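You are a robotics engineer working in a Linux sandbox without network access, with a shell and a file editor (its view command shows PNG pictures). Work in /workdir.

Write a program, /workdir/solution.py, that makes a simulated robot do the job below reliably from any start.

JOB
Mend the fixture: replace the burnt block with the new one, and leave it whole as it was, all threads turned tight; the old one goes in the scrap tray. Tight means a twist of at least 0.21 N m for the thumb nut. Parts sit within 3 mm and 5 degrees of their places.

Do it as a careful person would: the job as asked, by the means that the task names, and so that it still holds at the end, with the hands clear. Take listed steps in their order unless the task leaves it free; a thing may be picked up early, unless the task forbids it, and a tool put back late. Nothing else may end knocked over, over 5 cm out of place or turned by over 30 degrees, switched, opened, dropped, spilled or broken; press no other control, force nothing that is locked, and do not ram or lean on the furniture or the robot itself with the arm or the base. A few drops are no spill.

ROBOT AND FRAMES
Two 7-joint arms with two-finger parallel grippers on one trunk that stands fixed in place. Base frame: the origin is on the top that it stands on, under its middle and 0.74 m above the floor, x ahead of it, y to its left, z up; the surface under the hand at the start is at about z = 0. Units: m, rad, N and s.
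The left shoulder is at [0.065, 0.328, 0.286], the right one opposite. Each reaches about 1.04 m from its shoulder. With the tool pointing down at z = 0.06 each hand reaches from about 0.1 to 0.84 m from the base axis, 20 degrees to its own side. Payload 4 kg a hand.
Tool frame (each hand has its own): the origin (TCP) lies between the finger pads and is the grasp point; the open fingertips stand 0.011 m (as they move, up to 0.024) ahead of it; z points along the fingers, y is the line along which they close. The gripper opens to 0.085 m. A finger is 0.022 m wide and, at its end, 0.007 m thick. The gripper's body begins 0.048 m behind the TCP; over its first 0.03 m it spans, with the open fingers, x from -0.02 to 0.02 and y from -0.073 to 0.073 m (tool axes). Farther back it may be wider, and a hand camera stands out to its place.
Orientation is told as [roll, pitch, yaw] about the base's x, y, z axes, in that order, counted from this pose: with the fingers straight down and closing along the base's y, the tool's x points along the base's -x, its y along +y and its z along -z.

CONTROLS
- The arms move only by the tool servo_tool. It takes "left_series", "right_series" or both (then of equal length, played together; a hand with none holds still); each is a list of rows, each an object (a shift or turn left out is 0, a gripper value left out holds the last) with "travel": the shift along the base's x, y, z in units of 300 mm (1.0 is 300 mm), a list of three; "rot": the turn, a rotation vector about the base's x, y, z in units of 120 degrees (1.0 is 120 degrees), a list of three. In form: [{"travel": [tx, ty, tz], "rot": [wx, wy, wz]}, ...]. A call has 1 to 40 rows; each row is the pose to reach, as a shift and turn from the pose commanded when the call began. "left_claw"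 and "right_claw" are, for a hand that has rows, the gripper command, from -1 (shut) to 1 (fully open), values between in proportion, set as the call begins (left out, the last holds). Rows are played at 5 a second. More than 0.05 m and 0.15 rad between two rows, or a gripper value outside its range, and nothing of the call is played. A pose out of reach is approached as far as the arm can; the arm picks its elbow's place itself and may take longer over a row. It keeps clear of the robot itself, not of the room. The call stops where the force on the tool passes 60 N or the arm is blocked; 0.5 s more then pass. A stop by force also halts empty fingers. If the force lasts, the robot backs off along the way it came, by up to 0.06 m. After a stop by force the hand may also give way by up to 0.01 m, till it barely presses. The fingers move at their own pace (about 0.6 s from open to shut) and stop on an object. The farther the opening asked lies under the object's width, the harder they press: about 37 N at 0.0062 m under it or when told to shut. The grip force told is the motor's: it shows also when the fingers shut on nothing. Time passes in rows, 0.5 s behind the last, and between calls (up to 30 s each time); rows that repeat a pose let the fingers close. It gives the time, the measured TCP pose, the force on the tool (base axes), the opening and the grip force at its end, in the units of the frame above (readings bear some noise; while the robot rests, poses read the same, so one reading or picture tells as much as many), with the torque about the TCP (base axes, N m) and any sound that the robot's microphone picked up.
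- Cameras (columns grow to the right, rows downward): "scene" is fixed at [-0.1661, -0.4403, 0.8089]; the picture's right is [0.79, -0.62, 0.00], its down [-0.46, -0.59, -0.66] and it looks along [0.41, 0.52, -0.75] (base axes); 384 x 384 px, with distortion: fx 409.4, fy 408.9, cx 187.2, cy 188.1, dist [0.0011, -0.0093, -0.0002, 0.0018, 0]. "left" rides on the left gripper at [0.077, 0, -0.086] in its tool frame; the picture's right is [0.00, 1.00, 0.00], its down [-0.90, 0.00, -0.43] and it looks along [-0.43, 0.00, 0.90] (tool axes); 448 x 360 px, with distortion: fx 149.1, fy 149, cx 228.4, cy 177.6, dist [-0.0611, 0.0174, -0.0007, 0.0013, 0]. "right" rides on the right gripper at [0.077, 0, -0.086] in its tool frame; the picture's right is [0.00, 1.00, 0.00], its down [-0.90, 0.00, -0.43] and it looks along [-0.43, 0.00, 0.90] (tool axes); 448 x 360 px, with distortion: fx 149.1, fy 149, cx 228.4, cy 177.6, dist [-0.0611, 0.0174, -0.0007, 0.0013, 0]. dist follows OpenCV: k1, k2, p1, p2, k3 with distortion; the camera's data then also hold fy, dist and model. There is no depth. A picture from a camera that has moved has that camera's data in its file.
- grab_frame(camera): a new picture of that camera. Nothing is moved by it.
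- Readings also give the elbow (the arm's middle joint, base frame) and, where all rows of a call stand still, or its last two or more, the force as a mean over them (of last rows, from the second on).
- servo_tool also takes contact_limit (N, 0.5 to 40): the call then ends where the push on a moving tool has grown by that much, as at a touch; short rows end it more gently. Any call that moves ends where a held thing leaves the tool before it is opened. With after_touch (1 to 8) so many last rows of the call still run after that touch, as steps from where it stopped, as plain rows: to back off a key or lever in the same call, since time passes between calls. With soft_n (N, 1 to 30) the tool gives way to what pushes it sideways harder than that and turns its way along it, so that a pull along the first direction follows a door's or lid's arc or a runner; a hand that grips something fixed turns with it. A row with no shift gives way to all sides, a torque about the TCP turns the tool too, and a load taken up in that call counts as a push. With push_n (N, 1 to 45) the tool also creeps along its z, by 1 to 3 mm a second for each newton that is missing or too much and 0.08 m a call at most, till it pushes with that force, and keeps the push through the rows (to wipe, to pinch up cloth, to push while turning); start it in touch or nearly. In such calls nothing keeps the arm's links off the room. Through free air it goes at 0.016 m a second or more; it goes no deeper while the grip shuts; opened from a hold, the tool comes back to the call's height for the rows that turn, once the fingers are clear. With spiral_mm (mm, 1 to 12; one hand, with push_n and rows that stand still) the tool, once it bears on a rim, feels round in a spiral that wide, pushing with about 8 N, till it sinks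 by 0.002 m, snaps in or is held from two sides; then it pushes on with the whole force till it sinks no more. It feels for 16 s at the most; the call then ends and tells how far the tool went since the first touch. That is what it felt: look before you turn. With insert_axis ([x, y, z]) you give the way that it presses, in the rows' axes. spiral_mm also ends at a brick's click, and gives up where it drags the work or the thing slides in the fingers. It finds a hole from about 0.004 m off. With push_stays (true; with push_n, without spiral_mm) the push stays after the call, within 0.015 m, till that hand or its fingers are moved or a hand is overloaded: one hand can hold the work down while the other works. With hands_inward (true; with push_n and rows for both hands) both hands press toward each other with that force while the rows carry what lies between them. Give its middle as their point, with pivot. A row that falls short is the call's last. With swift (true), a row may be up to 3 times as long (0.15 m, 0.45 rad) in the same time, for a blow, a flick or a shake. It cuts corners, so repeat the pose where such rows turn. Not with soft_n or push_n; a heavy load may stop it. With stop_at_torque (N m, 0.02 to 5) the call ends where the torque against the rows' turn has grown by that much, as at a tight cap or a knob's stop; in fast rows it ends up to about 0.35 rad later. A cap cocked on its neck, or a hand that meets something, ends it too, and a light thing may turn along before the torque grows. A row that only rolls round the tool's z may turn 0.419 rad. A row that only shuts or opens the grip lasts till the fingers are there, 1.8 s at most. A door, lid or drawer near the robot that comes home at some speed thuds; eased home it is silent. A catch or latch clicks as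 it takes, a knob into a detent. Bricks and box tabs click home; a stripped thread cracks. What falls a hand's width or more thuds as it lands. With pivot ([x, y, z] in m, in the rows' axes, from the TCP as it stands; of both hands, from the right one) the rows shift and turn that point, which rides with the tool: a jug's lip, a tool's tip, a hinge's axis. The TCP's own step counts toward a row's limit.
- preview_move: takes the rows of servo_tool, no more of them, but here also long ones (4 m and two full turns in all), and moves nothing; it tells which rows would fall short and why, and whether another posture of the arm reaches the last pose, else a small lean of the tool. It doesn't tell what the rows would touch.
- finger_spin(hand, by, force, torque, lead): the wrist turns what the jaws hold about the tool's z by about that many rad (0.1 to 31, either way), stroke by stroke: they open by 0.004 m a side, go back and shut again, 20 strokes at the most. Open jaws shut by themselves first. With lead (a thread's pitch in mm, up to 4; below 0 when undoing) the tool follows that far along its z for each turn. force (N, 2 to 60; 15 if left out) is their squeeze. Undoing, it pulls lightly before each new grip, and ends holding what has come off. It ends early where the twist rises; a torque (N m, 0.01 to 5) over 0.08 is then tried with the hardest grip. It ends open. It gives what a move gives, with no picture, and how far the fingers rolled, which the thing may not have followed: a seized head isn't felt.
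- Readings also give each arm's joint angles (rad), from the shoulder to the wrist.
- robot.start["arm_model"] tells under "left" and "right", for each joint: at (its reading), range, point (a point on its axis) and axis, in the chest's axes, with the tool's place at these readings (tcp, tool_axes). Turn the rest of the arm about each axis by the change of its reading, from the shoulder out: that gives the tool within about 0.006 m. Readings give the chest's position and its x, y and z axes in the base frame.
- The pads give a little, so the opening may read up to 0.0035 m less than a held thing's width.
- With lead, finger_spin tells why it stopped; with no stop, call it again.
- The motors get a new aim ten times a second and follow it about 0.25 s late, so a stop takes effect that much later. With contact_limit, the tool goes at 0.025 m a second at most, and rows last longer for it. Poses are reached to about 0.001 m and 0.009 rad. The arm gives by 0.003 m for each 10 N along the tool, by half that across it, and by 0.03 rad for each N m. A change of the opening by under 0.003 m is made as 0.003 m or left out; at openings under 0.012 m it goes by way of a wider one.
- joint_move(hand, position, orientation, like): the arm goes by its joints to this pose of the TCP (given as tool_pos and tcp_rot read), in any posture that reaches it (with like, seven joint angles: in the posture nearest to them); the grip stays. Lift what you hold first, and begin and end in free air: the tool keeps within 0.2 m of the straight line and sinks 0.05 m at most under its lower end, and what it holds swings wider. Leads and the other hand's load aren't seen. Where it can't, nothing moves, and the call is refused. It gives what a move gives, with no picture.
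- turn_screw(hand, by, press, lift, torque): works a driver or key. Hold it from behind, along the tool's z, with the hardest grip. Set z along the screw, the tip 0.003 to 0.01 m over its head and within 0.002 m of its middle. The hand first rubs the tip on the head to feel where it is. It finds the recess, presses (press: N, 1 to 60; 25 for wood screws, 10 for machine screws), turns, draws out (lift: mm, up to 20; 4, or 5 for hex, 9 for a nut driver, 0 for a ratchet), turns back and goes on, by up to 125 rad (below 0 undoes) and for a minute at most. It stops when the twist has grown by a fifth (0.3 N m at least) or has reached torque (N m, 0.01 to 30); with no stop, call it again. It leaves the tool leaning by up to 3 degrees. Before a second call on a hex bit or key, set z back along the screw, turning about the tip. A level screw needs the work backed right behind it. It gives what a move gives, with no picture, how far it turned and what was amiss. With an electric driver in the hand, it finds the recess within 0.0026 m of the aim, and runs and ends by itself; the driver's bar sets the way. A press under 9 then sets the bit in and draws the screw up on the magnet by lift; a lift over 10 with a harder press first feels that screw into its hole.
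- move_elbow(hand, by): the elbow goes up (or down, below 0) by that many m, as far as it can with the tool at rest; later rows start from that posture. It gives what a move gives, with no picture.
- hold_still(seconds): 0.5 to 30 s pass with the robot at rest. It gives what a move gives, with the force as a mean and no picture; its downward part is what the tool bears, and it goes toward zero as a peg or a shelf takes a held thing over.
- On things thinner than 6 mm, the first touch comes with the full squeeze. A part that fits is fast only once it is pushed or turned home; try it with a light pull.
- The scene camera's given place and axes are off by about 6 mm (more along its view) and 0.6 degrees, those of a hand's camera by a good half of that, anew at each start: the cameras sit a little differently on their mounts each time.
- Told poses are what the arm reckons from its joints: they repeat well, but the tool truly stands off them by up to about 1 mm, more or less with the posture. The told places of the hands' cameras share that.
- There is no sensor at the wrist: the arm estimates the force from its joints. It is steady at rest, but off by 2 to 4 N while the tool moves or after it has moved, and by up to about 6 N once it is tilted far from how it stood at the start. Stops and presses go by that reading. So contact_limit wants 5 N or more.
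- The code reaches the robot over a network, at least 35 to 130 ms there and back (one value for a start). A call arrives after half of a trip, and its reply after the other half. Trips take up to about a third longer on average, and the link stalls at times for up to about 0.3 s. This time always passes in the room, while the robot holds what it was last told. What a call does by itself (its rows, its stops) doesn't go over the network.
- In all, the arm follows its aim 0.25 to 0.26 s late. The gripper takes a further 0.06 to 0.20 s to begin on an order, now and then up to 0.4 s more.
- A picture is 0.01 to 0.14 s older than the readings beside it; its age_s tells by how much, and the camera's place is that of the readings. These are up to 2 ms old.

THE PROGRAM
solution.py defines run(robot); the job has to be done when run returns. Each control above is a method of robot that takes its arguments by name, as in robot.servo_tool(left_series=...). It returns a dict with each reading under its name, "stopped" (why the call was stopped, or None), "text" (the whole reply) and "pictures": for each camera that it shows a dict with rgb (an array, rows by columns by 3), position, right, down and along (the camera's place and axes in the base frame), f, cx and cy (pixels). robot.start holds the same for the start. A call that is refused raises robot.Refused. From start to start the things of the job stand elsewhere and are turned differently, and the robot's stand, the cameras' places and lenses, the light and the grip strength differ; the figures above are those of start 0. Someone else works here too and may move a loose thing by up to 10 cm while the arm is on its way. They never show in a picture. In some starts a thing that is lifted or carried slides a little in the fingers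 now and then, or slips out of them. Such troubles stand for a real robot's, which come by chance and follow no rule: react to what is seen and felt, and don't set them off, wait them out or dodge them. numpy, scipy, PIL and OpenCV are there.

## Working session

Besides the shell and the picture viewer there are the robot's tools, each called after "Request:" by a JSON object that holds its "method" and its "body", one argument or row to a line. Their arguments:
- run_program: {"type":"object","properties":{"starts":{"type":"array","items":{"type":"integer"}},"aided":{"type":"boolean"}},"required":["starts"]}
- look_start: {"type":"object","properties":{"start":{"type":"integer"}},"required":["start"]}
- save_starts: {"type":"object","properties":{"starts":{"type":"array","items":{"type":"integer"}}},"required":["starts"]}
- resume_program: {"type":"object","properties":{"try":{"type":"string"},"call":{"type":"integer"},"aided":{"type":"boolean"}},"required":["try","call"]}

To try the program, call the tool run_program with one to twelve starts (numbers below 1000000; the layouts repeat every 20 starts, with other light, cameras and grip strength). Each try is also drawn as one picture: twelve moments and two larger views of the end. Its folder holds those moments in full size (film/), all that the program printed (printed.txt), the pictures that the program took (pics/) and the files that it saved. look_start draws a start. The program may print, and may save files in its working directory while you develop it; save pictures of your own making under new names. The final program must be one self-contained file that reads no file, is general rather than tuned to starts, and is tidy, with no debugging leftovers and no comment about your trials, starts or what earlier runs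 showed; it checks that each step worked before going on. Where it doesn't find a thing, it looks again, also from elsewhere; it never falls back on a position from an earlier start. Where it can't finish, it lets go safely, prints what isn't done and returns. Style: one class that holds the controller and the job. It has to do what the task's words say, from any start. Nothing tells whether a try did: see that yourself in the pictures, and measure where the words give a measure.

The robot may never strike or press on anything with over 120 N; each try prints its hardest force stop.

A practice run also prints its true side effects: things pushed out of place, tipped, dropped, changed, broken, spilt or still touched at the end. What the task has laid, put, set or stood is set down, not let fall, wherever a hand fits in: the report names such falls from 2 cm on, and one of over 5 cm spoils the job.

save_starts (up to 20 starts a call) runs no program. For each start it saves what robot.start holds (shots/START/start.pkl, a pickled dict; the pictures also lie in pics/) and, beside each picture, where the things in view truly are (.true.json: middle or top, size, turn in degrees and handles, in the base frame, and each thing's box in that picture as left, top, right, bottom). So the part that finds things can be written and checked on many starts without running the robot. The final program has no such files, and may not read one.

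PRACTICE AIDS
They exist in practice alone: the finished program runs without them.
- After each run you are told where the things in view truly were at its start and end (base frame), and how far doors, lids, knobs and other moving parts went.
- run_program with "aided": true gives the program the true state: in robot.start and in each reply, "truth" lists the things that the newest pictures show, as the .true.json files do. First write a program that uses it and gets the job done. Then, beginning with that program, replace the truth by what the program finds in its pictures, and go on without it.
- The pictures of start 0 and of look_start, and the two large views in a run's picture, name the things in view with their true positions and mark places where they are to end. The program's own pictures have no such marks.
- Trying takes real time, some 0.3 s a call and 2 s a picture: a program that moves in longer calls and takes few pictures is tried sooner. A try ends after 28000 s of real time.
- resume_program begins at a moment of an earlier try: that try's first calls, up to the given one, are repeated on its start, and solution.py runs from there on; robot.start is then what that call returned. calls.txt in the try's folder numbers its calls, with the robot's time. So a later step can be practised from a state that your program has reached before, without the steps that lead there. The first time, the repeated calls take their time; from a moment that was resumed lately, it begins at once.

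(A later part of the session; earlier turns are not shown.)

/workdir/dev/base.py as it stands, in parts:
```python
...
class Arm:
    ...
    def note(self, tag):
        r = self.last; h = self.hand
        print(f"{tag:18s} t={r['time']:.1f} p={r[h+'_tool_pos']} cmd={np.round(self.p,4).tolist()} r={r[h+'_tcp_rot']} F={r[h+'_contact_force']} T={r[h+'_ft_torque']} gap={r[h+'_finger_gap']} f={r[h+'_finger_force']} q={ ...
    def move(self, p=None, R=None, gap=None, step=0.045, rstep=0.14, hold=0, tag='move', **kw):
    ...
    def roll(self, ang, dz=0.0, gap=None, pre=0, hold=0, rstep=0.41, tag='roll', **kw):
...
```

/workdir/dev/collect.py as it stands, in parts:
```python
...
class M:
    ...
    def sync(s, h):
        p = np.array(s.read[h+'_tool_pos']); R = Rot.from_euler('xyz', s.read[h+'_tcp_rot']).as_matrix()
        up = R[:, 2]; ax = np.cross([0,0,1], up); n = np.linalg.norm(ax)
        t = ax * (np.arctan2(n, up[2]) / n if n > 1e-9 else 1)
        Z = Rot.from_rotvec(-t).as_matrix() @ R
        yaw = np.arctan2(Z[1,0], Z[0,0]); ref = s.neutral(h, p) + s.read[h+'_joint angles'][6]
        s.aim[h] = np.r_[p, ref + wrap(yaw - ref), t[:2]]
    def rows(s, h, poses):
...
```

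```bash
cd /workdir; for s in 0 1 2 3 5 7 9 11 12 15 17 19; do echo "== $s"; grep "^preview block" runs/016_start$s/out.txt | grep -v "every row" | sed -E 's/preview //; s/right hand would fall short: //; s/, 0.028//; s/ \(1 is at the shoulder\)//; s/no clear posture reaches the last pose from here/NOPOST/' | cut -c1-260; grep "^preview tray" runs/016_start$s/out.txt | awk '{printf "%s:%s ", $2, ($0 ~ /every row/ ? "ok" : "NO")} END {print ""}'; done; grep "^preview tray" runs/016_start*/out.txt | grep -v "every row\|joint 4" | cut -c1-300 | head -5
```

```text
== 0
tray0_0:NO tray0_-0.8:NO tray0.3_0:ok tray0.3_-0.8:ok tray0.5_0:ok tray0.5_-0.8:ok tray0.7_0:ok tray0.7_-0.8:ok 
== 1
tray0_0:ok tray0_-0.8:ok tray0.3_0:ok tray0.3_-0.8:ok tray0.5_0:ok tray0.5_-0.8:ok tray0.7_0:ok tray0.7_-0.8:ok 
== 2
tray0_0:ok tray0_-0.8:ok tray0.3_0:ok tray0.3_-0.8:ok tray0.5_0:ok tray0.5_-0.8:ok tray0.7_0:ok tray0.7_-0.8:ok 
== 3
tray0_0:ok tray0_-0.8:ok tray0.3_0:ok tray0.3_-0.8:ok tray0.5_0:ok tray0.5_-0.8:ok tray0.7_0:ok tray0.7_-0.8:ok 
== 5
tray0_0:ok tray0_-0.8:ok tray0.3_0:ok tray0.3_-0.8:ok tray0.5_0:ok tray0.5_-0.8:ok tray0.7_0:ok tray0.7_-0.8:ok 
== 7
block0 right [0.111, 0.202, -1.082, 0.0, 0.0] 0.8 ['row 4, 5, 6, 7, 8 (row 4: the arm would meet the other arm; short by 0.016 m and 0.105 rad; NOPOST; it does with the tool turned by [0.07, 0.244, 0.0] rad about the base axes)']
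tray0_0:NO tray0_-0.8:NO tray0.3_0:ok tray0.3_-0.8:ok tray0.5_0:ok tray0.5_-0.8:ok tray0.7_0:ok tray0.7_-0.8:ok 
== 9
tray0_0:ok tray0_-0.8:ok tray0.3_0:ok tray0.3_-0.8:ok tray0.5_0:ok tray0.5_-0.8:ok tray0.7_0:ok tray0.7_-0.8:ok 
== 11
tray0_0:ok tray0_-0.8:ok tray0.3_0:ok tray0.3_-0.8:ok tray0.5_0:ok tray0.5_-0.8:ok tray0.7_0:ok tray0.7_-0.8:ok 
== 12
tray0_0:NO tray0_-0.8:NO tray0.3_0:NO tray0.3_-0.8:NO tray0.5_0:ok tray0.5_-0.8:ok tray0.7_0:ok tray0.7_-0.8:ok 
== 15
tray0_0:ok tray0_-0.8:ok tray0.3_0:ok tray0.3_-0.8:ok tray0.5_0:ok tray0.5_-0.8:ok tray0.7_0:ok tray0.7_-0.8:ok 
== 17
block0 left [0.282, -0.093, -4.869, 0.0, 0.0] 1.4 ['left hand would fall short: row 1, 2, 3, 4, 5, 6, 7, 8 (row 1: joint 1, 7 at its end; short by 0.062 m and 0.803 rad; another posture of the arm reaches the last pose)']
block1 left [0.282, -0.093, -3.299, 0.0, 0.0] 0.5 ['left hand would fall short: row 1, 2, 3, 4, 5, 6, 7, 8 (row 1: joint 1, 7 at its end; short by 0.061 m and 0.401 rad; another posture of the arm reaches the last pose)']
block2 left [0.282, -0.093, -1.728, 0.0, 0.0] 0.5 ['left hand would fall short: row 1, 2, 3, 4, 5, 6, 7, 8 (row 1: joint 1, 7 at its end; short by 0.053 m and 0.035 rad; another posture of the arm reaches the last pose)']
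block3 left [0.282, -0.093, -6.44, 0.0, 0.0] 1.3 ['left hand would fall short: row 1, 2, 3, 4, 5, 6, 7, 8 (row 1: joint 1, 7 at its end; short by 0.062 m and 1.187 rad; another posture of the arm reaches the last pose)']
tray0_0:NO tray0_-0.8:NO tray0.3_0:NO tray0.3_-0.8:NO tray0.5_0:NO tray0.5_-0.8:NO tray0.7_0:NO tray0.7_-0.8:NO 
== 19
block0 right [0.125, 0.227, -1.466, 0.0, 0.0] 1.6 ['row 4, 5, 6, 7, 8 (row 4: the arm would meet the other arm; short by 0.029 m and 0.087 rad; NOPOST; it does with the tool turned by [-0.035, 0.262, 0.0] rad about the base axes)']
block1 right [0.125, 0.227, 0.105, 0.0, 0.0] 1.0 ["row 5, 6, 7, 8 (row 5: the arm would meet the robot's body; short by 0.02 m and 0.017 rad; NOPOST; it does with the tool turned by [-0.035, 0.262, 0.0] rad about the base axes)"]
block3 right [0.125, 0.227, -3.037, 0.0, 0.0] 1.1 ["row 4, 5, 6, 7, 8 (row 4: the arm would meet the robot's body; short by 0.003 m and 0.035 rad; NOPOST; it does with the tool turned by [0.262, 0.035, 0.0] rad about the base axes)"]
tray0_0:ok tray0_-0.8:ok tray0.3_0:ok tray0.3_-0.8:ok tray0.5_0:ok tray0.5_-0.8:ok tray0.7_0:ok tray0.7_-0.8:ok 
runs/016_start17/out.txt:preview tray0_0 left [0.255, 0.1, 0.035, -4.009, -0.0, 0.0] 0.9 ['left hand would fall short: row 1, 2, 3, 4, 5, 6, 7, 8 (row 1: joint 1, 7 at its end (1 is at the shoulder); short by 0.053 m and 0.559 rad; another posture of the arm reaches the last pose)']
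runs/016_start17/out.txt:preview tray0_-0.8 left [0.255, 0.1, 0.035, -3.209, -0.0, 0.0] 0.7 ['left hand would fall short: row 1, 2, 3, 4, 5, 6, 7, 8 (row 1: joint 1, 7 at its end (1 is at the shoulder); short by 0.049 m and 0.332 rad; another posture of the arm reaches the last pose)']
runs/016_start17/out.txt:preview tray0.3_0 left [0.255, 0.1, 0.035, -4.009, 0.229, 0.194] 1.1 ['left hand would fall short: row 1, 2, 3, 4, 5, 6, 7, 8 (row 1: joint 1, 7 at its end (1 is at the shoulder); short by 0.056 m and 0.576 rad; another posture of the arm reaches the last pose)']
runs/016_start17/out.txt:preview tray0.3_-0.8 left [0.255, 0.1, 0.035, -3.209, 0.02, 0.299] 0.5 ['left hand would fall short: row 1, 2, 3, 4, 5, 6, 7, 8 (row 1: joint 1, 7 at its end (1 is at the shoulder); short by 0.049 m and 0.349 rad; another posture of the arm reaches the last pose)']
runs/016_start17/out.txt:preview tray0.5_0 left [0.255, 0.1, 0.035, -4.009, 0.381, 0.323] 0.7 ['left hand would fall short: row 1, 2, 3, 4, 5, 6, 7, 8 (row 1: joint 1, 7 at its end (1 is at the shoulder); short by 0.056 m and 0.576 rad; another posture of the arm reaches the last pose)']
```

```bash
cd /workdir; python3 - <<'E'
import pickle,cv2,numpy as np
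S=[0,1,2,3,5,7,9,11,12,15,17,19]
ims=[]
for s in S:
    L=pickle.load(open(f'runs/016_start{s}/log.pkl','rb'))
    im=L[6][2]['rgb'].copy(); cv2.putText(im,f'{s}',(5,18),0,0.6,(255,255,0),2); ims.append(im)
cv2.imwrite('/tmp/m.png',np.vstack([np.hstack(ims[i:i+4]) for i in range(0,12,4)])[...,::-1])
print([(l[0],l[1]) for l in L])
E
```

```text
[('first', 'left'), ('first', 'right'), ('first', 'scene'), ('high', 'right'), ('calib', 'right'), ('calib', 'right'), ('calib', 'right'), ('calib', 'right'), ('calib', 'right'), ('high', 'right'), ('side', 'right')]
```

View /tmp/m.png

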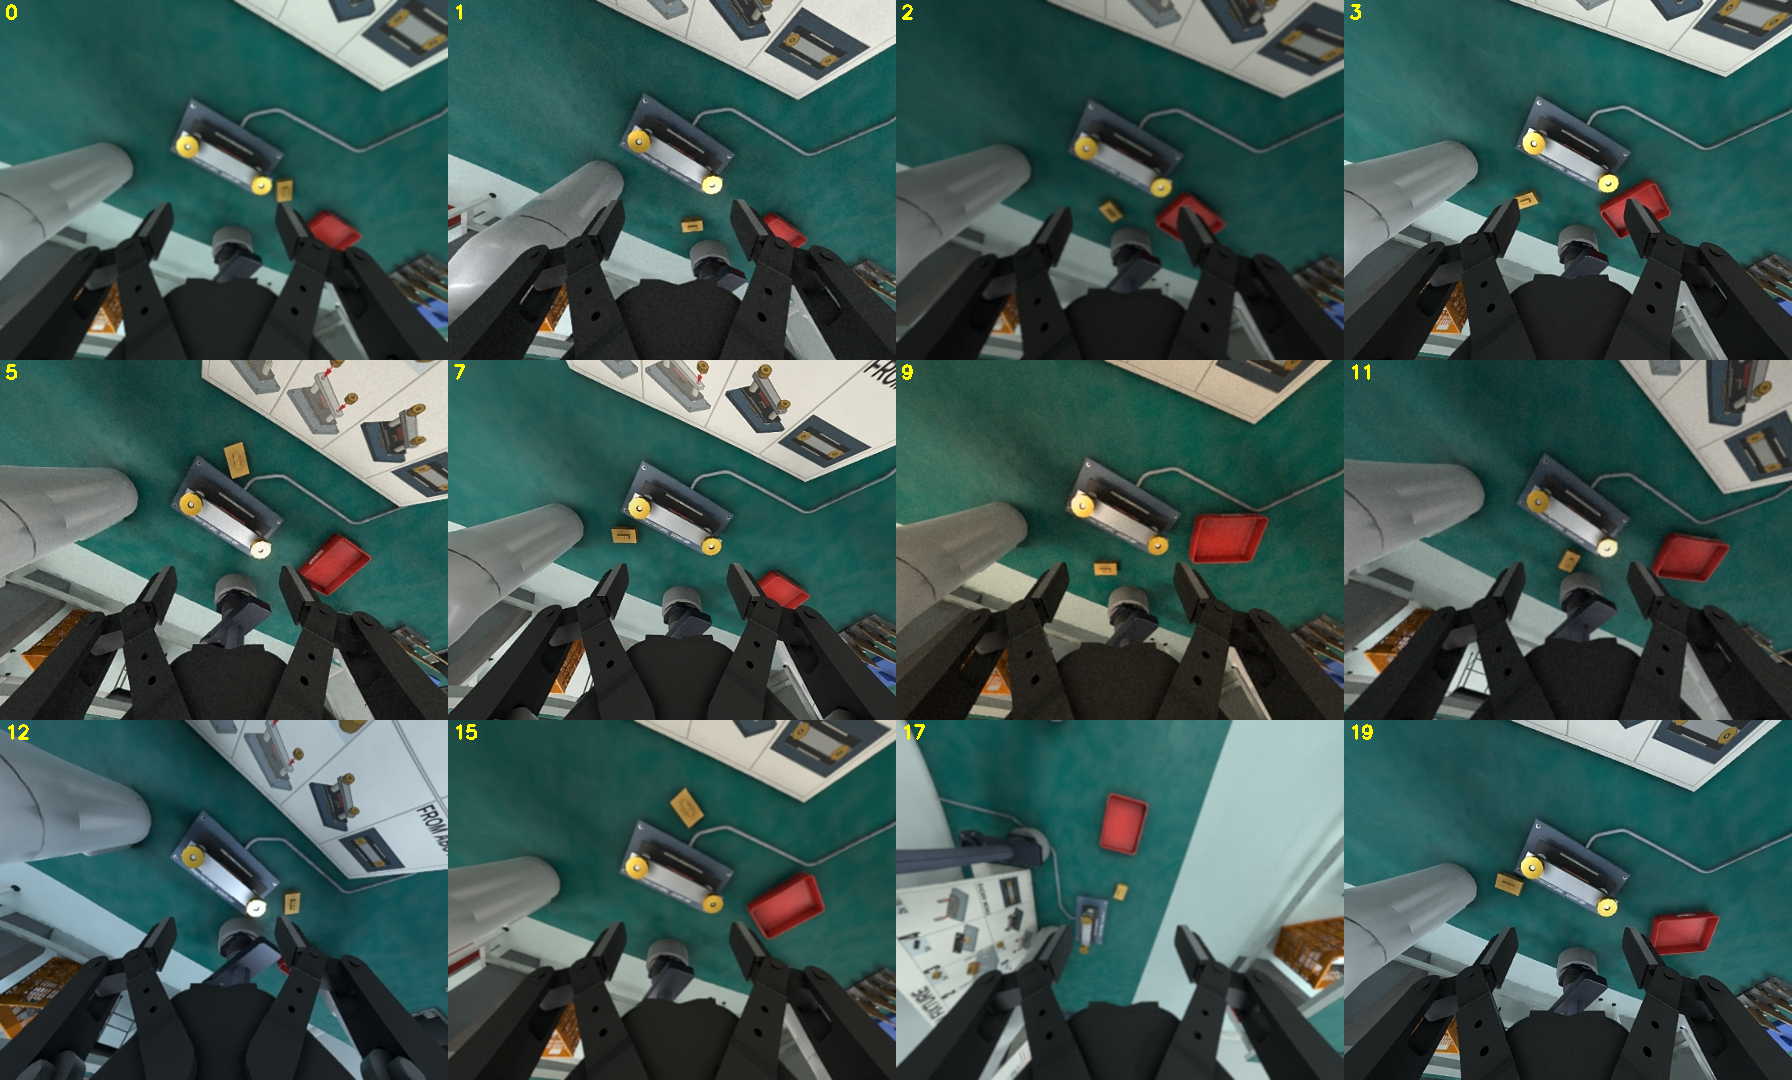

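```bash
cd /workdir; cat > dev/colstat.py <<'E'
import pickle,cv2,numpy as np
def proj(pic,P):
    d=np.atleast_2d(P)-pic['position']; A=np.array([pic['right'],pic['down'],pic['along']]); c=d@A.T
    x,y=c[:,0]/c[:,2],c[:,1]/c[:,2]; k1,k2,p1,p2,k3=pic['dist']; r=x*x+y*y; k=1+k1*r+k2*r*r
    return np.c_[pic['f']*(x*k+2*p1*x*y+p2*(r+2*x*x))+pic['cx'],pic['fy']*(y*k+p1*(r+2*y*y)+2*p2*x*y)+pic['cy']]
S=[0,1,2,3,5,7,9,11,12,15,19]
for s in S:
    L=pickle.load(open(f'runs/016_start{s}/log.pkl','rb'))
    th=sum([l[4] for l in L],[]); g=lambda n:np.array([t for t in th if t['name']==n and 'centre' in t][0]['centre'])
    c=g('bridge bar'); out={}
    pts={'table':[c*[1,1,0]+d for d in ([0.08,0.08,0],[-0.075,0,0],[0,0.13,0])],'base':[c*[1,1,0]+[0.04,y,0.012] for y in(-0.06,0.06)],'nut':[c*[1,1,0]+[0.008,y,0.091] for y in(-0.06,0.06)],'bar':[c*[1,1,0]+[0,0,0.076]],'block':[g('new block')+[0,0,0.005]],'tray':[g('scrap tray')]}
    for l in L[4:9]:
        im=cv2.blur(l[2]['rgb'].astype(np.float32),(3,3))
        for k,P in pts.items():
            for u,v in proj(l[2],np.array(P)):
                if 0<=u<447 and 0<=v<200: out.setdefault(k,[]).append(im[int(v+.5),int(u+.5)])
    txt=f'{s:2d} '
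    for k in pts:
        if k not in out: continue
        v=np.median(out[k],0); a=np.log((v+8)/(v[1]+8)); txt+=f'{k} {v[1]:3.0f} {a[0]:+.2f} {a[2]:+.2f} | '
    print(txt)
E
python3 dev/colstat.py
```

```text
 0 table  75 -1.00 -0.06 | base  79 -0.23 +0.11 | nut 109 +0.15 -0.91 | bar 185 -0.08 +0.01 | block 117 +0.18 -0.69 | tray  48 +1.02 -0.07 | 
 1 table  73 -0.85 -0.06 | base  73 -0.18 +0.12 | nut 114 +0.20 -0.82 | bar 186 -0.04 +0.01 | block 112 +0.25 -0.67 | tray  69 +0.92 -0.04 | 
 2 table  66 -0.91 -0.06 | base  70 -0.20 +0.08 | nut  94 +0.22 -0.96 | bar 144 -0.05 -0.00 | block 129 +0.20 -0.61 | tray  59 +0.91 -0.05 | 
 3 table  83 -0.88 -0.04 | base  82 -0.17 +0.12 | nut 125 +0.18 -0.79 | bar 196 -0.05 +0.02 | block 159 +0.21 -0.61 | tray  78 +0.87 -0.02 | 
 5 table  75 -0.76 -0.06 | base  75 -0.14 +0.09 | nut 105 +0.23 -0.94 | bar 207 -0.01 +0.01 | block 120 +0.26 -0.63 | tray  45 +1.24 -0.07 | 
 7 table  90 -0.89 -0.08 | base 103 -0.15 +0.08 | nut 140 +0.22 -0.95 | bar 185 -0.02 -0.00 | block 126 +0.24 -0.61 | tray  56 +1.17 -0.09 | 
 9 table  74 -0.80 -0.15 | base  85 -0.07 -0.01 | nut 127 +0.27 -0.87 | bar 163 +0.06 -0.11 | block 110 +0.34 -0.75 | tray  44 +1.26 -0.15 | 
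11 table  65 -0.79 -0.08 | base  59 -0.13 +0.08 | nut  94 +0.20 -0.81 | bar 178 -0.01 +0.01 | block 107 +0.25 -0.60 | tray  43 +1.12 -0.10 | 
12 table  70 -1.04 +0.04 | base  83 -0.27 +0.19 | nut 104 +0.11 -0.62 | bar 218 -0.11 +0.09 | block 136 +0.12 -0.42 | tray 107 +0.47 +0.09 | 
15 table  76 -0.80 -0.08 | base  80 -0.16 +0.05 | nut 117 +0.24 -0.98 | bar 164 -0.01 -0.02 | block 124 +0.25 -0.66 | tray  64 +0.99 -0.08 | 
19 table  80 -0.93 -0.01 | base  90 -0.22 +0.12 | nut 117 +0.18 -0.88 | bar 185 -0.07 +0.05 | block  94 +0.20 -0.62 | tray  56 +1.10 -0.01 | 
```

```bash
mkdir -p /workdir/src; cd /workdir; cat > dev/vis.py <<'E'
from types import SimpleNamespace as Record
import cv2, numpy as np
from scipy.optimize import least_squares
from scipy.spatial.transform import Rotation

def frame(position=(0, 0, 0), turn=(0, 0, 0)):
    T = np.eye(4); T[:3, :3] = cv2.Rodrigues(np.array(turn, float))[0]; T[:3, 3] = position; return T
def apply(T, points): return points @ T[:3, :3].T + T[:3, 3]
def ramp(v, a, b): return np.clip((v - a) / (b - a), 0, 1)
def box(lx, ly, z0, z1, x=0.0, y=0.0):
    o = np.array([[1, 1], [-1, 1], [-1, -1], [1, -1]]) * [lx / 2, ly / 2] + [x, y]
    return prism(o, z0, z1, 0)
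def disc(d, z0, z1, x=0.0, y=0.0):
    a = np.arange(24) * np.pi / 12
    return prism(np.c_[np.cos(a), np.sin(a)] * d / 2 + [x, y], z0, z1, d / 2)
def prism(o, z0, z1, radius):
    e = np.roll(o, -1, 0) - o
    n = np.c_[e[:, 1], -e[:, 0]] / np.linalg.norm(e, axis=1)[:, None]
    planes = np.r_[np.c_[n, np.zeros(len(n)), (n * o).sum(1)], [[0, 0, 1, z1], [0, 0, -1, -z0]]]
    corners = np.r_[np.c_[o, np.full(len(o), z0)], np.c_[o, np.full(len(o), z1)]]
    return Record(outline=o, z=(z0, z1), radius=radius, planes=planes, corners=corners)

def edge_points(solids, eye, step=0.004):
    starts, ends = [], []
    for s in solids:
        n = len(s.outline); low, high = s.corners[:n], s.corners[n:]
        for ring in (low, high) if s.z[1] > s.z[0] else (high,):
            starts.append(ring); ends.append(np.roll(ring, -1, 0))
        if s.z[1] - s.z[0] > 0.003:
            facing = s.planes[:n, :3] @ eye > s.planes[:n, 3]
            pick = facing != np.roll(facing, 1) if s.radius else np.ones(n, bool)
            starts.append(low[pick]); ends.append(high[pick])
    starts, ends = np.concatenate(starts), np.concatenate(ends)
    length = np.linalg.norm(ends - starts, axis=1)
    count = np.maximum(1, np.round(length / step)).astype(int)
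    i = np.repeat(np.arange(len(count)), count)
    f = np.concatenate([(np.arange(c) + 0.5) / c for c in count])
    return starts[i] + (ends - starts)[i] * f[:, None], ((ends - starts) / length[:, None])[i]

def hidden(solids, points, eye, margin=-0.0003):
    out = np.zeros(len(points), bool)
    for s in solids:
        if s.z[1] == s.z[0]: continue
        room = s.planes[:, 3] + margin - points @ s.planes[:, :3].T
        rate = (eye - points) @ s.planes[:, :3].T
        t = room / np.where(np.abs(rate) < 1e-12, 1e-12, rate)
        enter = np.where(rate < -1e-12, t, 0).max(1); leave = np.where(rate >= -1e-12, t, 1).min(1)
        out |= np.maximum(enter, 0) < np.minimum(leave, 1)
    return out

def project(view, points, camera=None):
    C = view.camera if camera is None else camera
    c = (points - C[:3, 3]) @ C[:3, :3]
    z = np.maximum(c[..., 2], 1e-3); x, y = c[..., 0] / z, c[..., 1] / z
    fx, fy, cx, cy, k1, k2, p1, p2, k3 = view.lens
    r = np.minimum(x * x + y * y, 6); k = 1 + r * (k1 + r * (k2 + r * k3))
    return np.stack([fx * (x * k + 2 * p1 * x * y + p2 * (r + 2 * x * x)) + cx, fy * (y * k + p1 * (r + 2 * y * y) + 2 * p2 * x * y) + cy], -1)

def sample(image, pixels):
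    flat = pixels.reshape(-1, 2).astype(np.float32)
    n = len(flat); flat = np.pad(flat, ((0, -n % 1024 or 1024 * (n == 0)), (0, 0))).reshape(-1, 1024, 2)
    v = cv2.remap(image, flat, None, cv2.INTER_LINEAR, borderMode=cv2.BORDER_CONSTANT)
    return v.reshape((-1,) + image.shape[2:])[:n].reshape(pixels.shape[:-1] + image.shape[2:])

def tip(gap): return 0.024 - 0.0572 + np.sqrt(0.0572 ** 2 - (gap / 2 - 0.005) ** 2)
def gripper_hulls(gap):
    g, t = gap / 2, tip(gap)
    sections = [
        [(0.011, g, t), (0.011, g + 0.008, t), (0.011, g, t - 0.038), (0.0135, g + 0.022, t - 0.036), (0.011, g + 0.016, t - 0.012)],
        [(0.0195, g + 0.002, t - 0.04), (0.0195, g + 0.014, t - 0.038), (0.0195, 0.007, -0.08), (0.0195, 0.02, -0.09)],
        [(0.0135, g + 0.01, t - 0.04), (0.0135, g + 0.027, t - 0.036), (0.0135, 0.045 + g * 0.65, -0.072), (0.0135, 0.03, -0.085)],
        [(0.02, -0.02, -0.072), (0.02, 0.02, -0.072), (0.0375, 0.02, -0.09), (0.0375, -0.02, -0.09)]]
    return [np.array([(sx * x, side * y, z) for x, y, z in s for sx in (-1, 1)]) for s in sections for side in (-1, 1)]

def make_view(pic, tool=None, gap=0.085):
    told = np.eye(4); told[:3, :3] = Rotation.from_matrix(np.array([pic['right'], pic['down'], pic['along']]).T).as_matrix(); told[:3, 3] = pic['position']
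    v = Record(told=told, camera=told, tool=tool, gap=gap, lens=(pic['f'], pic.get('fy', pic['f']), pic['cx'], pic['cy'], *pic.get('dist', [0] * 5)))
    v.image = cv2.GaussianBlur(pic['rgb'].astype(np.float32), (0, 0), 0.6)
    mask_view(v); classify(v)
    return v

def mask_view(v):
    m = np.full(v.image.shape[:2], 255, np.uint8)
    if v.tool is not None:
        for h in gripper_hulls(v.gap):
            cv2.fillConvexPoly(m, cv2.convexHull(np.round(project(v, apply(v.tool, h))).astype(np.int32)), 0)
    v.open = cv2.erode(m, np.ones((3, 3), np.uint8), borderValue=0).astype(np.float32) / 255

def classify(v):
    log = np.log(v.image + 8); a, b = log[..., 0] - log[..., 1], log[..., 2] - log[..., 1]
    v.mat = ramp(-a, 0.3, 0.55) * ramp(b, -0.45, -0.3) * ramp(-b, -0.3, -0.18)
    v.yellow = ramp(a - b, 0.3, 0.6) * ramp(-b, 0.15, 0.35) * ramp(-a, -0.7, -0.5) * ramp(a, -0.1, 0.05)
    v.red = ramp(a, 0.35, 0.55) * ramp(b, -0.45, -0.3)

def visible_edges(view, solids, pose, others=()):
    eye = apply(np.linalg.inv(pose), view.camera[:3, 3])
    p, t = edge_points(solids, eye)
    keep = ~hidden(solids, p, eye)
    w = apply(pose, p)
    for s, T in others:
        I = np.linalg.inv(T); keep &= ~hidden(s, apply(I, w), apply(I, view.camera[:3, 3]), 0.0005)
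    u = project(view, w); d = project(view, apply(pose, p + t * 1e-4)) - u
    size = np.linalg.norm(d, axis=1)
    keep &= (sample(view.open, u) > 0.99) & (size > 0.01)
    d = d[keep] / size[keep, None]
    return p[keep], u[keep], np.c_[d[:, 1], -d[:, 0]]

def edge_strength(view, at, normal):
    along = normal[..., ::-1] * [1, -1]
    d = sum(sample(view.image, at + along * s + normal * 0.75) - sample(view.image, at + along * s - normal * 0.75) for s in (-1, 0, 1))
    return np.linalg.norm(d, axis=-1) / 3

def best_shift(view, u, n, reach):
    r = np.arange(-reach, reach + 1.0); shifts = np.stack(np.meshgrid(r, r), -1).reshape(-1, 2)
    s = edge_strength(view, u[None] + shifts[:, None], n[None])
    score = (s / (s + 20)).mean(1)
    return shifts[score.argmax()]

def match_edges(view, u, n, reach):
    r = np.arange(-reach - 0.5, reach + 0.51, 0.5)
    s = edge_strength(view, u[:, None] + r[:, None] * n[:, None], n[:, None])
    mid, lo, hi = s[:, 1:-1], s[:, :-2], s[:, 2:]
    merit = np.where((mid >= lo) & (mid > hi), mid / (mid + 20) * np.exp(-0.5 * (r[1:-1] / reach) ** 2), 0)
    k = merit.argmax(1); i = np.arange(len(u))
    m, l, h = mid[i, k], lo[i, k], hi[i, k]
    offset = r[1:-1][k] + 0.25 * (l - h) / np.minimum(l + h - 2 * m, -1e-6)
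    weight = np.where(merit[i, k] > 0, ramp(m, 5, 20), 0)
    return np.where(weight > 0, offset, 0), weight

def fit(views, solids, pose_of, start, spread, camera_of=None, others=(), search=0, reaches=(3, 2, 1.5)):
    x, spread = np.array(start, float), np.array(spread, float)
    for stage, reach in enumerate(reaches):
        pose, found = pose_of(x), []
        for v in views:
            if camera_of: v.camera = camera_of(x, v); mask_view(v)
            p, u, n = visible_edges(v, solids, pose, others)
            if len(p) < 6: continue
            if search and stage == 0: u = u + best_shift(v, u, n, search)
            off, w = match_edges(v, u, n, reach)
            found.append((v, p, u + off[:, None] * n, n, w))
        if not found: return x, 0.0, []
        def errors(x):
            pose = pose_of(x)
            return np.concatenate([((project(v, apply(pose, p), camera_of(x, v) if camera_of else None) - u) * n).sum(1) for v, p, u, n, w in found])
        weight = np.concatenate([f[4] for f in found])
        for k in range(6):
            e = errors(x)
            J = np.stack([(errors(x + d * 0.01) - e) / 0.01 for d in np.diag(spread)], 1)
            scale = max(0.5, (reach + (search if stage == 0 else 0)) / (k + 1))
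            w = weight / (1 + (e / scale) ** 2)
            x = x - spread * np.linalg.solve(J.T @ (J * w[:, None]) + np.eye(len(x)), J.T @ (w * e) + (x - start) / spread)
    e = errors(x)
    return x, float(np.mean(weight * np.exp(-0.5 * (e / 0.8) ** 2))), found

def ring(d, z, x=0.0, y=0.0): return disc(d, z, z, x, y)
def moved(solids, x=0.0, z=0.0): return [prism(s.outline + [x, 0], s.z[0] + z, s.z[1] + z, s.radius) for s in solids]
NUT = [disc(0.0295, 0, 0.015), ring(0.008, 0.015)]
SLEEVE = [disc(0.02, 0, 0.03), ring(0.009, 0.03)]
BAR = [box(0.152, 0.026, 0.012, 0.022), box(0.04, 0.02, 0, 0.012), ring(0.009, 0.022, 0.06), ring(0.009, 0.022, -0.06)]
PLATE = [box(0.152, 0.056, 0, 0.008), ring(0.009, 0.008, 0.06), ring(0.009, 0.008, -0.06), box(0.02, 0.01, 0.008, 0.008)] + [box(0.06, 0.003, 0.01, 0.01, 0, y) for y in (-0.0235, 0.0235)]
BLOCK = [box(0.048, 0.03, 0, 0.016), box(0.018, 0.008, 0.016, 0.023)]
BASE = [box(0.19, 0.1, 0, 0.012)]
def whole(): return BASE + moved(PLATE, z=0.028) + moved(BAR, z=0.054) + sum([moved(SLEEVE, x, 0.036) + moved(NUT, x, 0.076) for x in (-0.06, 0.06)], [])

DOWN = np.diag([-1.0, 1.0, -1.0])
def view_of(entry):
    name, cam, pic, read = entry[:4]
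    if cam == 'scene': return make_view(pic)
    T = np.eye(4); T[:3, :3] = Rotation.from_euler('xyz', read[cam + '_tcp_rot']).as_matrix() @ DOWN; T[:3, 3] = read[cam + '_tool_pos']
    return make_view(pic, T, read[cam + '_finger_gap'])

def overlay(v, items, centre=None, half=70, sc=6, mask=False):
    im = np.clip(v.image, 0, 255).astype(np.uint8)
    if mask: im = np.where((v.open < 0.5)[..., None], im // 2 + np.array([60, 0, 60], np.uint8), im)
    pts = [visible_edges(v, s, T)[1] for s, T in items]
    if centre is None: centre = np.concatenate(pts).mean(0)
    M = np.array([[sc, 0, (half - centre[0]) * sc], [0, sc, (half - centre[1]) * sc]], float)
    out = cv2.warpAffine(im, M, (int(2 * half * sc),) * 2, flags=cv2.INTER_CUBIC)
    for u in pts:
        for q in u @ M[:, :2].T + M[:, 2]: cv2.circle(out, tuple(np.round(q).astype(int)), 1, (255, 0, 255), -1)
    return out
def sheet(ims, cols, out='/tmp/m.png'):
    ims = list(ims) + [np.zeros_like(ims[0])] * (-len(ims) % cols)
    cv2.imwrite(out, np.vstack([np.hstack(ims[i:i + cols]) for i in range(0, len(ims), cols)])[..., ::-1])
E
cat > dev/t_cal.py <<'E'
import sys,pickle,time; sys.path.insert(0,'dev')
from vis import *
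np.set_printoptions(precision=2,suppress=True,linewidth=200)
W=whole(); ims=[]; rng=np.random.default_rng(0)
for s in [0,1,2,3,5,7,9,11,12,15,19]:
    L=pickle.load(open(f'runs/016_start{s}/log.pkl','rb'))
    c=np.array([t for t in sum([l[4] for l in L],[]) if t['name']=='bridge bar'][0]['centre'])
    V=[view_of(l) for l in L[4:9]]
    t0=time.time()
    x0=np.r_[c[:2]+rng.normal(0,0.003,2),-np.pi/2+rng.normal(0,0.03),np.zeros(6)]
    pose=lambda x: frame([x[0],x[1],0],[0,0,x[2]])
    x,sc,f=fit(V,W,pose,x0,[0.01,0.01,0.1]+[0.004]*3+[0.007]*3,lambda x,v:v.told@frame(x[3:6],x[6:9]),search=9,reaches=(3,3,2,1.5,1.5))
    per=[]
    for v in V:
        y,_,_=fit([v],W,pose,x[:3],[0.01,0.01,0.1],reaches=(1.5,1.5)); per+=list((y[:2]-x[:2])*1000)
    print(s,'err',(x[:2]-c[:2])*1000,round(np.degrees(x[2]+np.pi/2),2),'mount',x[3:6]*1000,np.degrees(x[6:]),round(sc,2),'per',np.round(per,1),round(time.time()-t0,1))
    if s in (0,7,9): ims+=[overlay(V[i],[(W,pose(x))],half=80,sc=4) for i in (0,2,4)]
sheet(ims,3)
E
python3 dev/t_cal.py
```

```text
0 err [-1.13 -0.39] -0.19 mount [ 3.19 -2.43  1.26] [-0.63  0.31  0.09] 0.67 per [ 0.   0.   0.   0.1 -0.   0.   0.  -0.2 -0.1  0.1] 0.5
1 err [-0.04  0.48] 0.18 mount [-0.61 -0.49  5.32] [-1.03 -0.04 -0.05] 0.71 per [-0.1  0.2 -0.1 -0.4 -0.1  0.1  0.  -0.2  0.1  0.6] 0.5
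2 err [0.9  0.78] 0.24 mount [ 0.25 -4.43  4.59] [-0.39  0.05  0.03] 0.66 per [ 0.1  0.1 -0.1  0.1 -0.   0.  -0.1 -0.4  0.   0.2] 0.5
3 err [0.57 0.29] 0.06 mount [0.56 1.13 3.08] [-0.66 -0.01 -0.  ] 0.73 per [-0.  -0.2 -0.   0.1  0.1 -0.2 -0.   0.1  0.   0.5] 0.5
5 err [1.1  0.53] -0.05 mount [ 0.38 -5.25  1.51] [-0.86  0.16  0.09] 0.72 per [-0.1  0.  -0.1 -0.2  0.2  0.2 -0.1  0.2  0.  -0.2] 0.5
7 err [ 0.82 -0.43] -0.25 mount [-0.96 -2.88 -3.8 ] [-0.27  0.1   0.07] 0.73 per [-0.1 -0.   0.  -0.4  0.1  0.3 -0.   0.2  0.   0. ] 0.5
9 err [-0.27  1.57] 0.06 mount [ 1.97 -1.47  4.72] [-0.77  0.29  0.12] 0.69 per [ 0.  -0.  -0.1  0.2 -0.  -0.1  0.  -0.1  0.   0.5] 0.5
11 err [-0.84 -0.06] -0.13 mount [-4.25 -3.5   2.57] [-1.29  0.53  0.29] 0.69 per [-0.1  0.1 -0.1 -0.2 -0.1  0.2  0.1 -0.   0.1 -0.3] 0.5
12 err [1.52 0.41] 0.05 mount [ 2.2   0.43 -2.84] [-0.89  0.33  0.13] 0.72 per [ 0.1  0.1 -0.2  0.1  0.1  0.2 -0.1 -0.   0.  -0.2] 0.5
15 err [-0.59  0.42] -0.05 mount [-1.24 -1.5   2.36] [-0.58  0.22  0.11] 0.71 per [ 0.1  0.2 -0.1 -0.3  0.1  0.  -0.1 -0.1  0.1  0.2] 0.6
19 err [0.2  1.18] 0.16 mount [ 2.44 -5.18  3.93] [-0.67 -0.   -0.02] 0.73 per [-0.  -0.   0.  -0.2  0.2  0.2 -0.1  0.1 -0.   0. ] 0.5
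```

View /tmp/m.png

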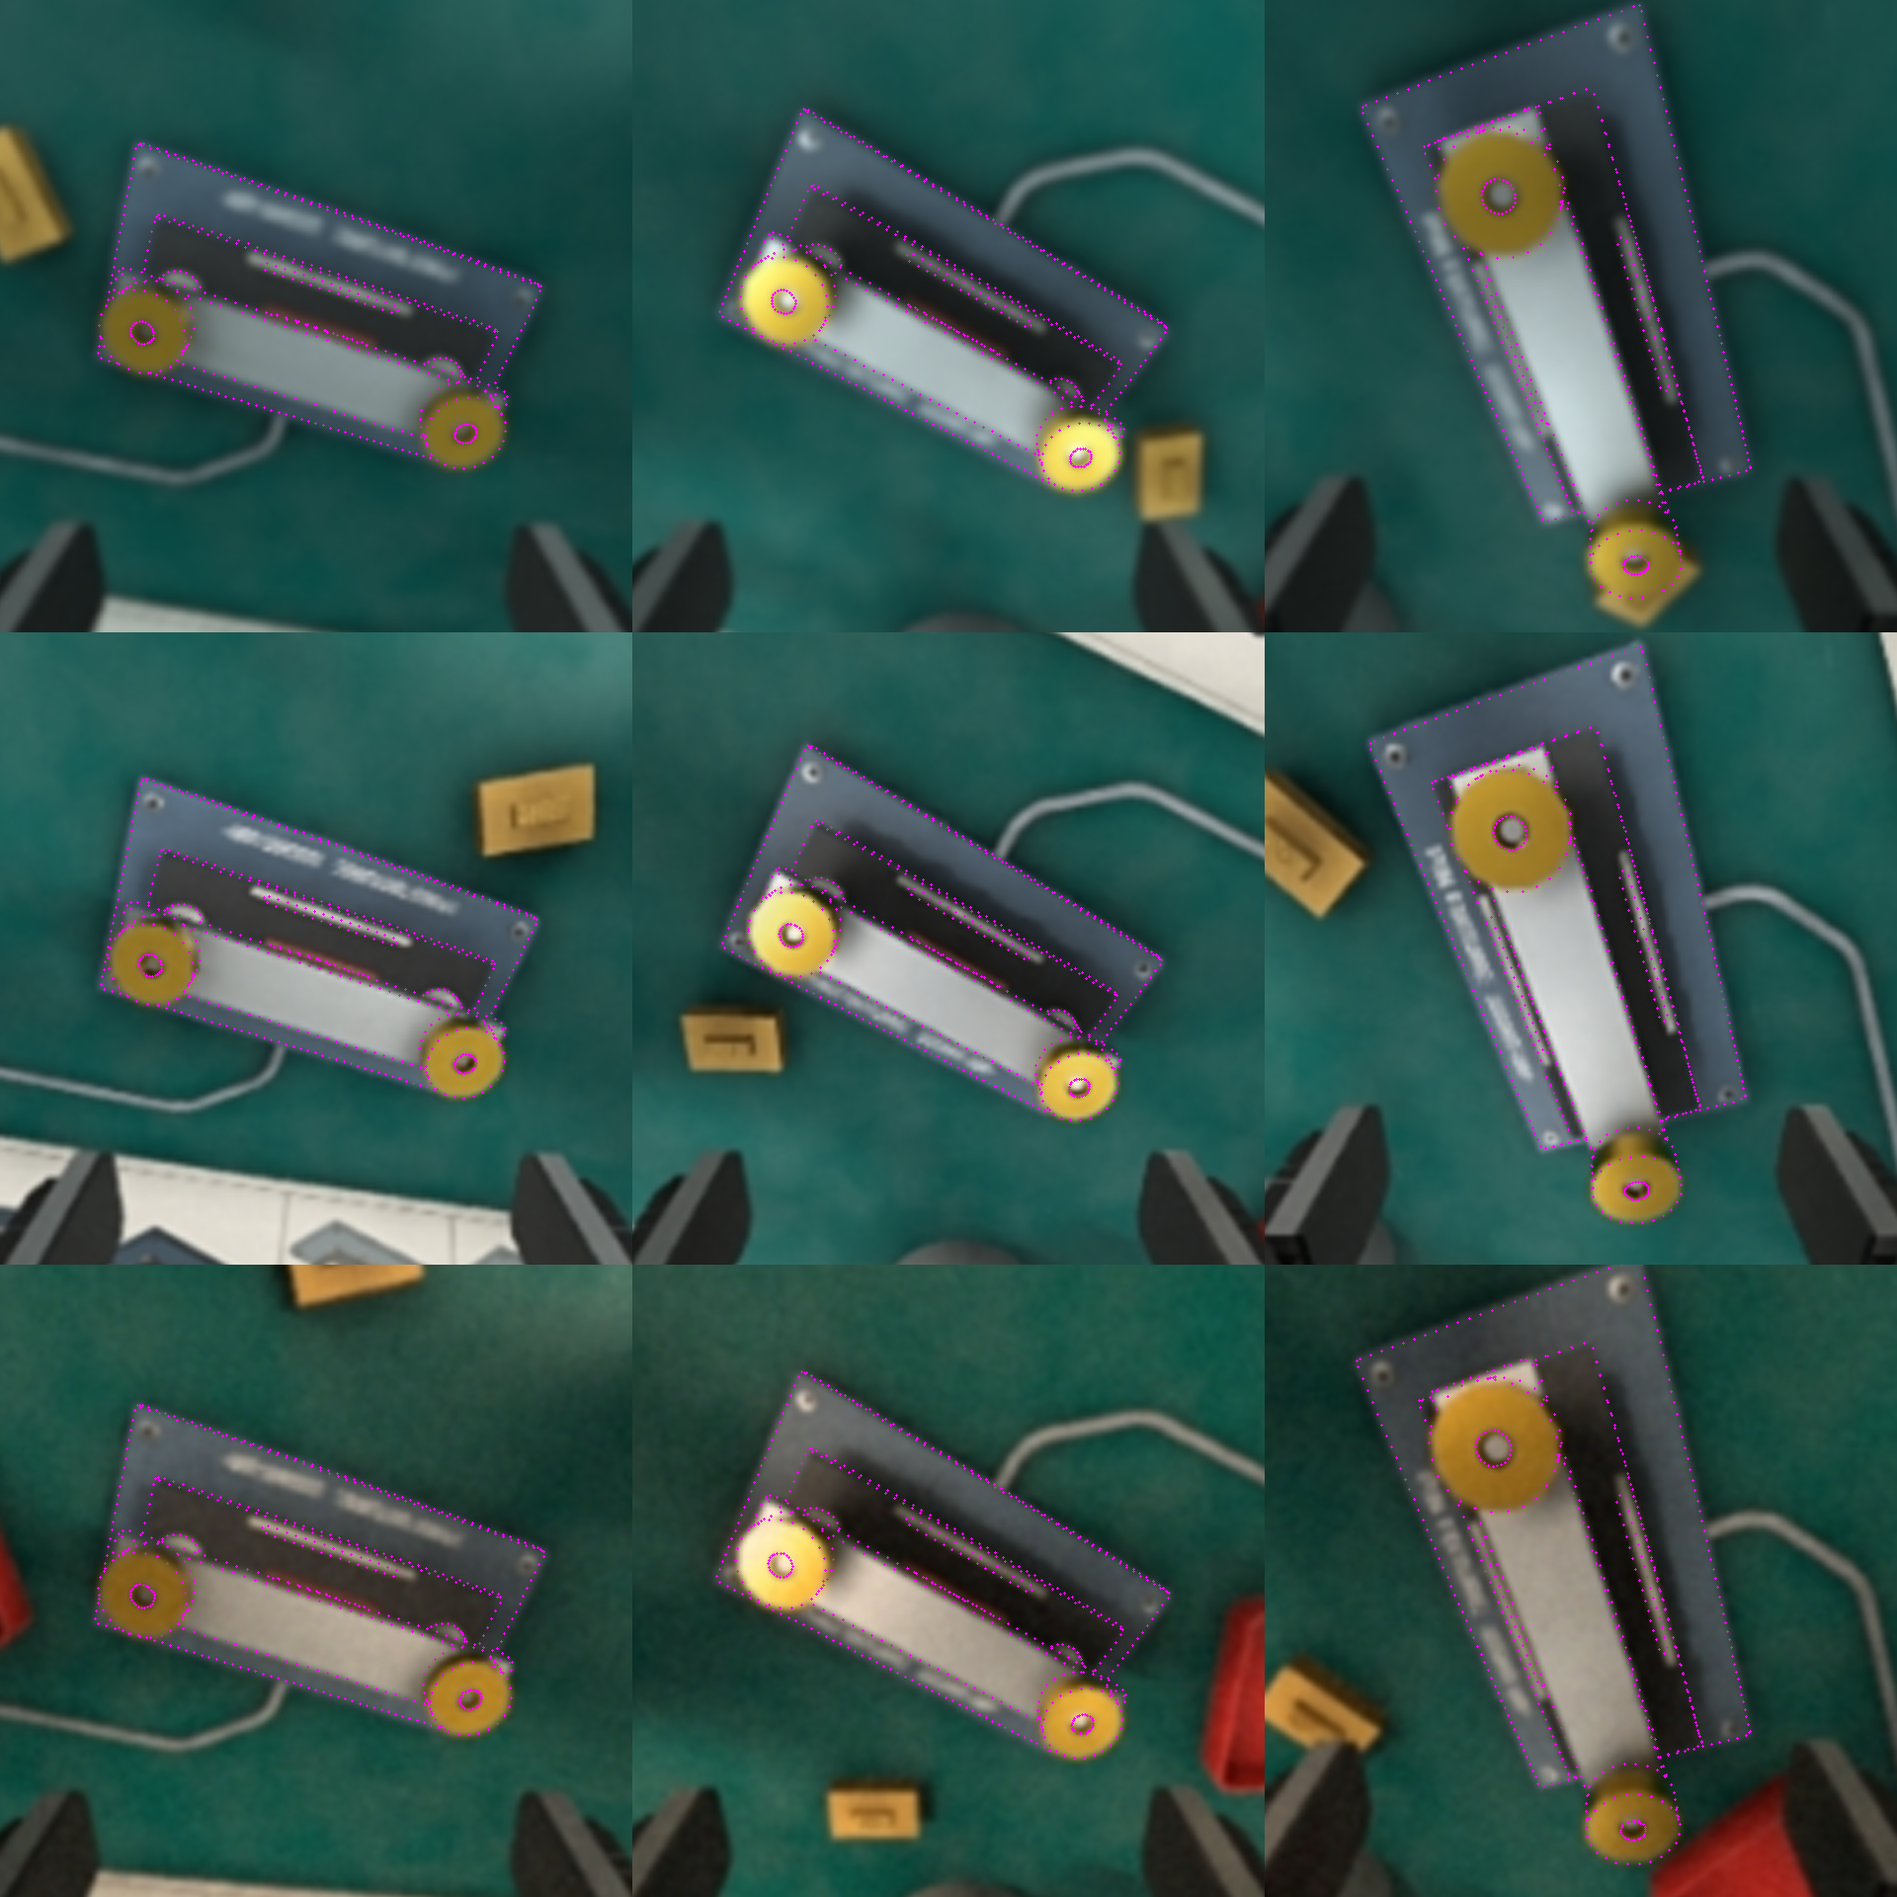

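```bash
cd /workdir; sed -i "s/pic\['cx'\], pic\['cy'\], \*pic/pic['cx'] - 0.5, pic['cy'] - 0.5, *pic/" dev/vis.py
python3 - <<'E'
s=open('/workdir/dev/vis.py').read()
s=s.replace("""        for ring in (low, high) if s.z[1] > s.z[0] else (high,):
            starts.append(ring); ends.append(np.roll(ring, -1, 0))
        if s.z[1] - s.z[0] > 0.003:""","""        for ring in (low, high) if s.z[1] > s.z[0] and s.sides else (high,):
            starts.append(ring); ends.append(np.roll(ring, -1, 0))
        if s.z[1] - s.z[0] > 0.003 and s.sides:""")
s=s.replace("corners=corners)","corners=corners, sides=SIDES[0])").replace("def frame(","SIDES=[True]\ndef frame(",1)
open('/workdir/dev/vis.py','w').write(s)
E
cat > dev/t_dim.py <<'E'
import sys,pickle,time; sys.path.insert(0,'dev')
from vis import *
import vis
np.set_printoptions(precision=2,suppress=True,linewidth=200)
vis.SIDES[0]=False
names='bx by bz px py pz rx ry rz nd nz sx sy sw'.split()
d0=np.array([190,100,12,152,56,36,152,26,76,29.5,91,70,23.5,3.])/1000
def model(d):
    bx,by,bz,px,py,pz,rx,ry,rz,nd,nz,sx,sy,sw=d
    return [box(bx,by,0,bz),box(px,py,0.028,pz),box(rx,ry,0.066,rz)]+[disc(nd,0.076,nz,x) for x in(-0.06,0.06)]
data=[]
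for s in [0,1,2,3,5,7,9,11,12,15,19]:
    L=pickle.load(open(f'runs/016_start{s}/log.pkl','rb'))
    c=np.array([t for t in sum([l[4] for l in L],[]) if t['name']=='bridge bar'][0]['centre'])
    data.append((s,c,[view_of(l) for l in L[4:9]]))
pose=lambda x: frame([x[0],x[1],0],[0,0,x[2]])
W=model(d0); M=[]; rows={}
for s,c,V in data:
    x0=np.r_[c[:2],-np.pi/2,np.zeros(6)]
    x,sc,f=fit(V,W,pose,x0,[0.01,0.01,0.1]+[0.004]*3+[0.007]*3,lambda x,v:v.told@frame(x[3:6],x[6:9]),search=9,reaches=(3,3,2,1.5,1.5))
    M.append(np.r_[x[3:6]*1000,np.degrees(x[6:])]); print(s,(x[:2]-c[:2])*1000,M[-1],round(sc,2))
    T=pose(x)
    for v,p,u,n,w in f:
        e=((u-project(v,apply(T,p)))*n).sum(1)
        for z,name,hx,hy in((0.012,'base',.095,.05),(0.036,'plate',.076,.028),(0.076,'bar',.076,.013),(0.091,'nut',0,0)):
            for i in np.where((abs(p[:,2]-z)<1e-4)&(w>0.5)&(abs(e)<1.2))[0]:
                if name=='nut': o=p[i]*[1,1,0]-[0.06*np.sign(p[i,0]),0,0]; o/=np.linalg.norm(o); k=name
                elif abs(abs(p[i,0])-hx)<1e-5: o=np.array([np.sign(p[i,0]),0,0]); k=name+'x'
                else: o=np.array([0,np.sign(p[i,1]),0]); k=name+'y'
                g=lambda d:((project(v,apply(T,p[i]+d*1e-3))-project(v,apply(T,p[i])))*n[i]).sum()
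                rows.setdefault(k,[]).append((g(o),g(np.array([0,0,1.])),e[i]))
print('mean',np.mean(M,0),'sd',np.std(M,0))
for k,r in rows.items():
    r=np.array(r); print(k,len(r),'out,up mm',np.linalg.lstsq(r[:,:2],r[:,2],rcond=None)[0],'rms',r[:,2].std().round(2))
E
python3 dev/t_dim.py
```

```text
0 [-1.14 -0.39] [ 3.04 -1.23  3.1  -0.18  0.14  0.03] 0.73
1 [-0.08  0.49] [-0.72  0.36  7.28 -0.6  -0.21 -0.11] 0.77
2 [0.88 0.87] [ 0.28 -3.6   6.04 -0.06 -0.15 -0.07] 0.72
3 [0.55 0.34] [ 0.61  1.48  4.55 -0.38 -0.21 -0.11] 0.79
5 [1.07 0.66] [-0.13 -3.81  3.86 -0.34  0.11  0.04] 0.78
7 [ 0.74 -0.39] [-1.23 -2.27 -1.1   0.09 -0.03  0.01] 0.79
9 [-0.27  1.86] [ 2.05 -0.87  6.57 -0.44  0.09 -0.02] 0.75
11 [-0.89  0.1 ] [-3.99 -1.32  4.42 -0.6   0.28  0.18] 0.75
12 [1.51 0.63] [ 2.31  1.94 -1.19 -0.36  0.12  0.03] 0.78
15 [-0.65  0.51] [-1.12 -0.6   4.24 -0.19  0.   -0.  ] 0.76
19 [0.16 1.31] [ 2.47 -4.62  6.17 -0.33 -0.21 -0.14] 0.79
mean [ 0.32 -1.32  3.99 -0.31 -0.01 -0.01] sd [1.99 2.03 2.71 0.2  0.16 0.09]
basey 4896 out,up mm [0.27 1.22] rms 0.38
basex 2088 out,up mm [0.14 1.51] rms 0.32
platex 391 out,up mm [-1.44  1.39] rms 0.51
platey 2782 out,up mm [-0.73  0.78] rms 0.42
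bary 3092 out,up mm [-0.11 -0.33] rms 0.34
barx 128 out,up mm [-1.26  0.96] rms 0.46
nut 2449 out,up mm [ 0.07 -1.25] rms 0.58
```

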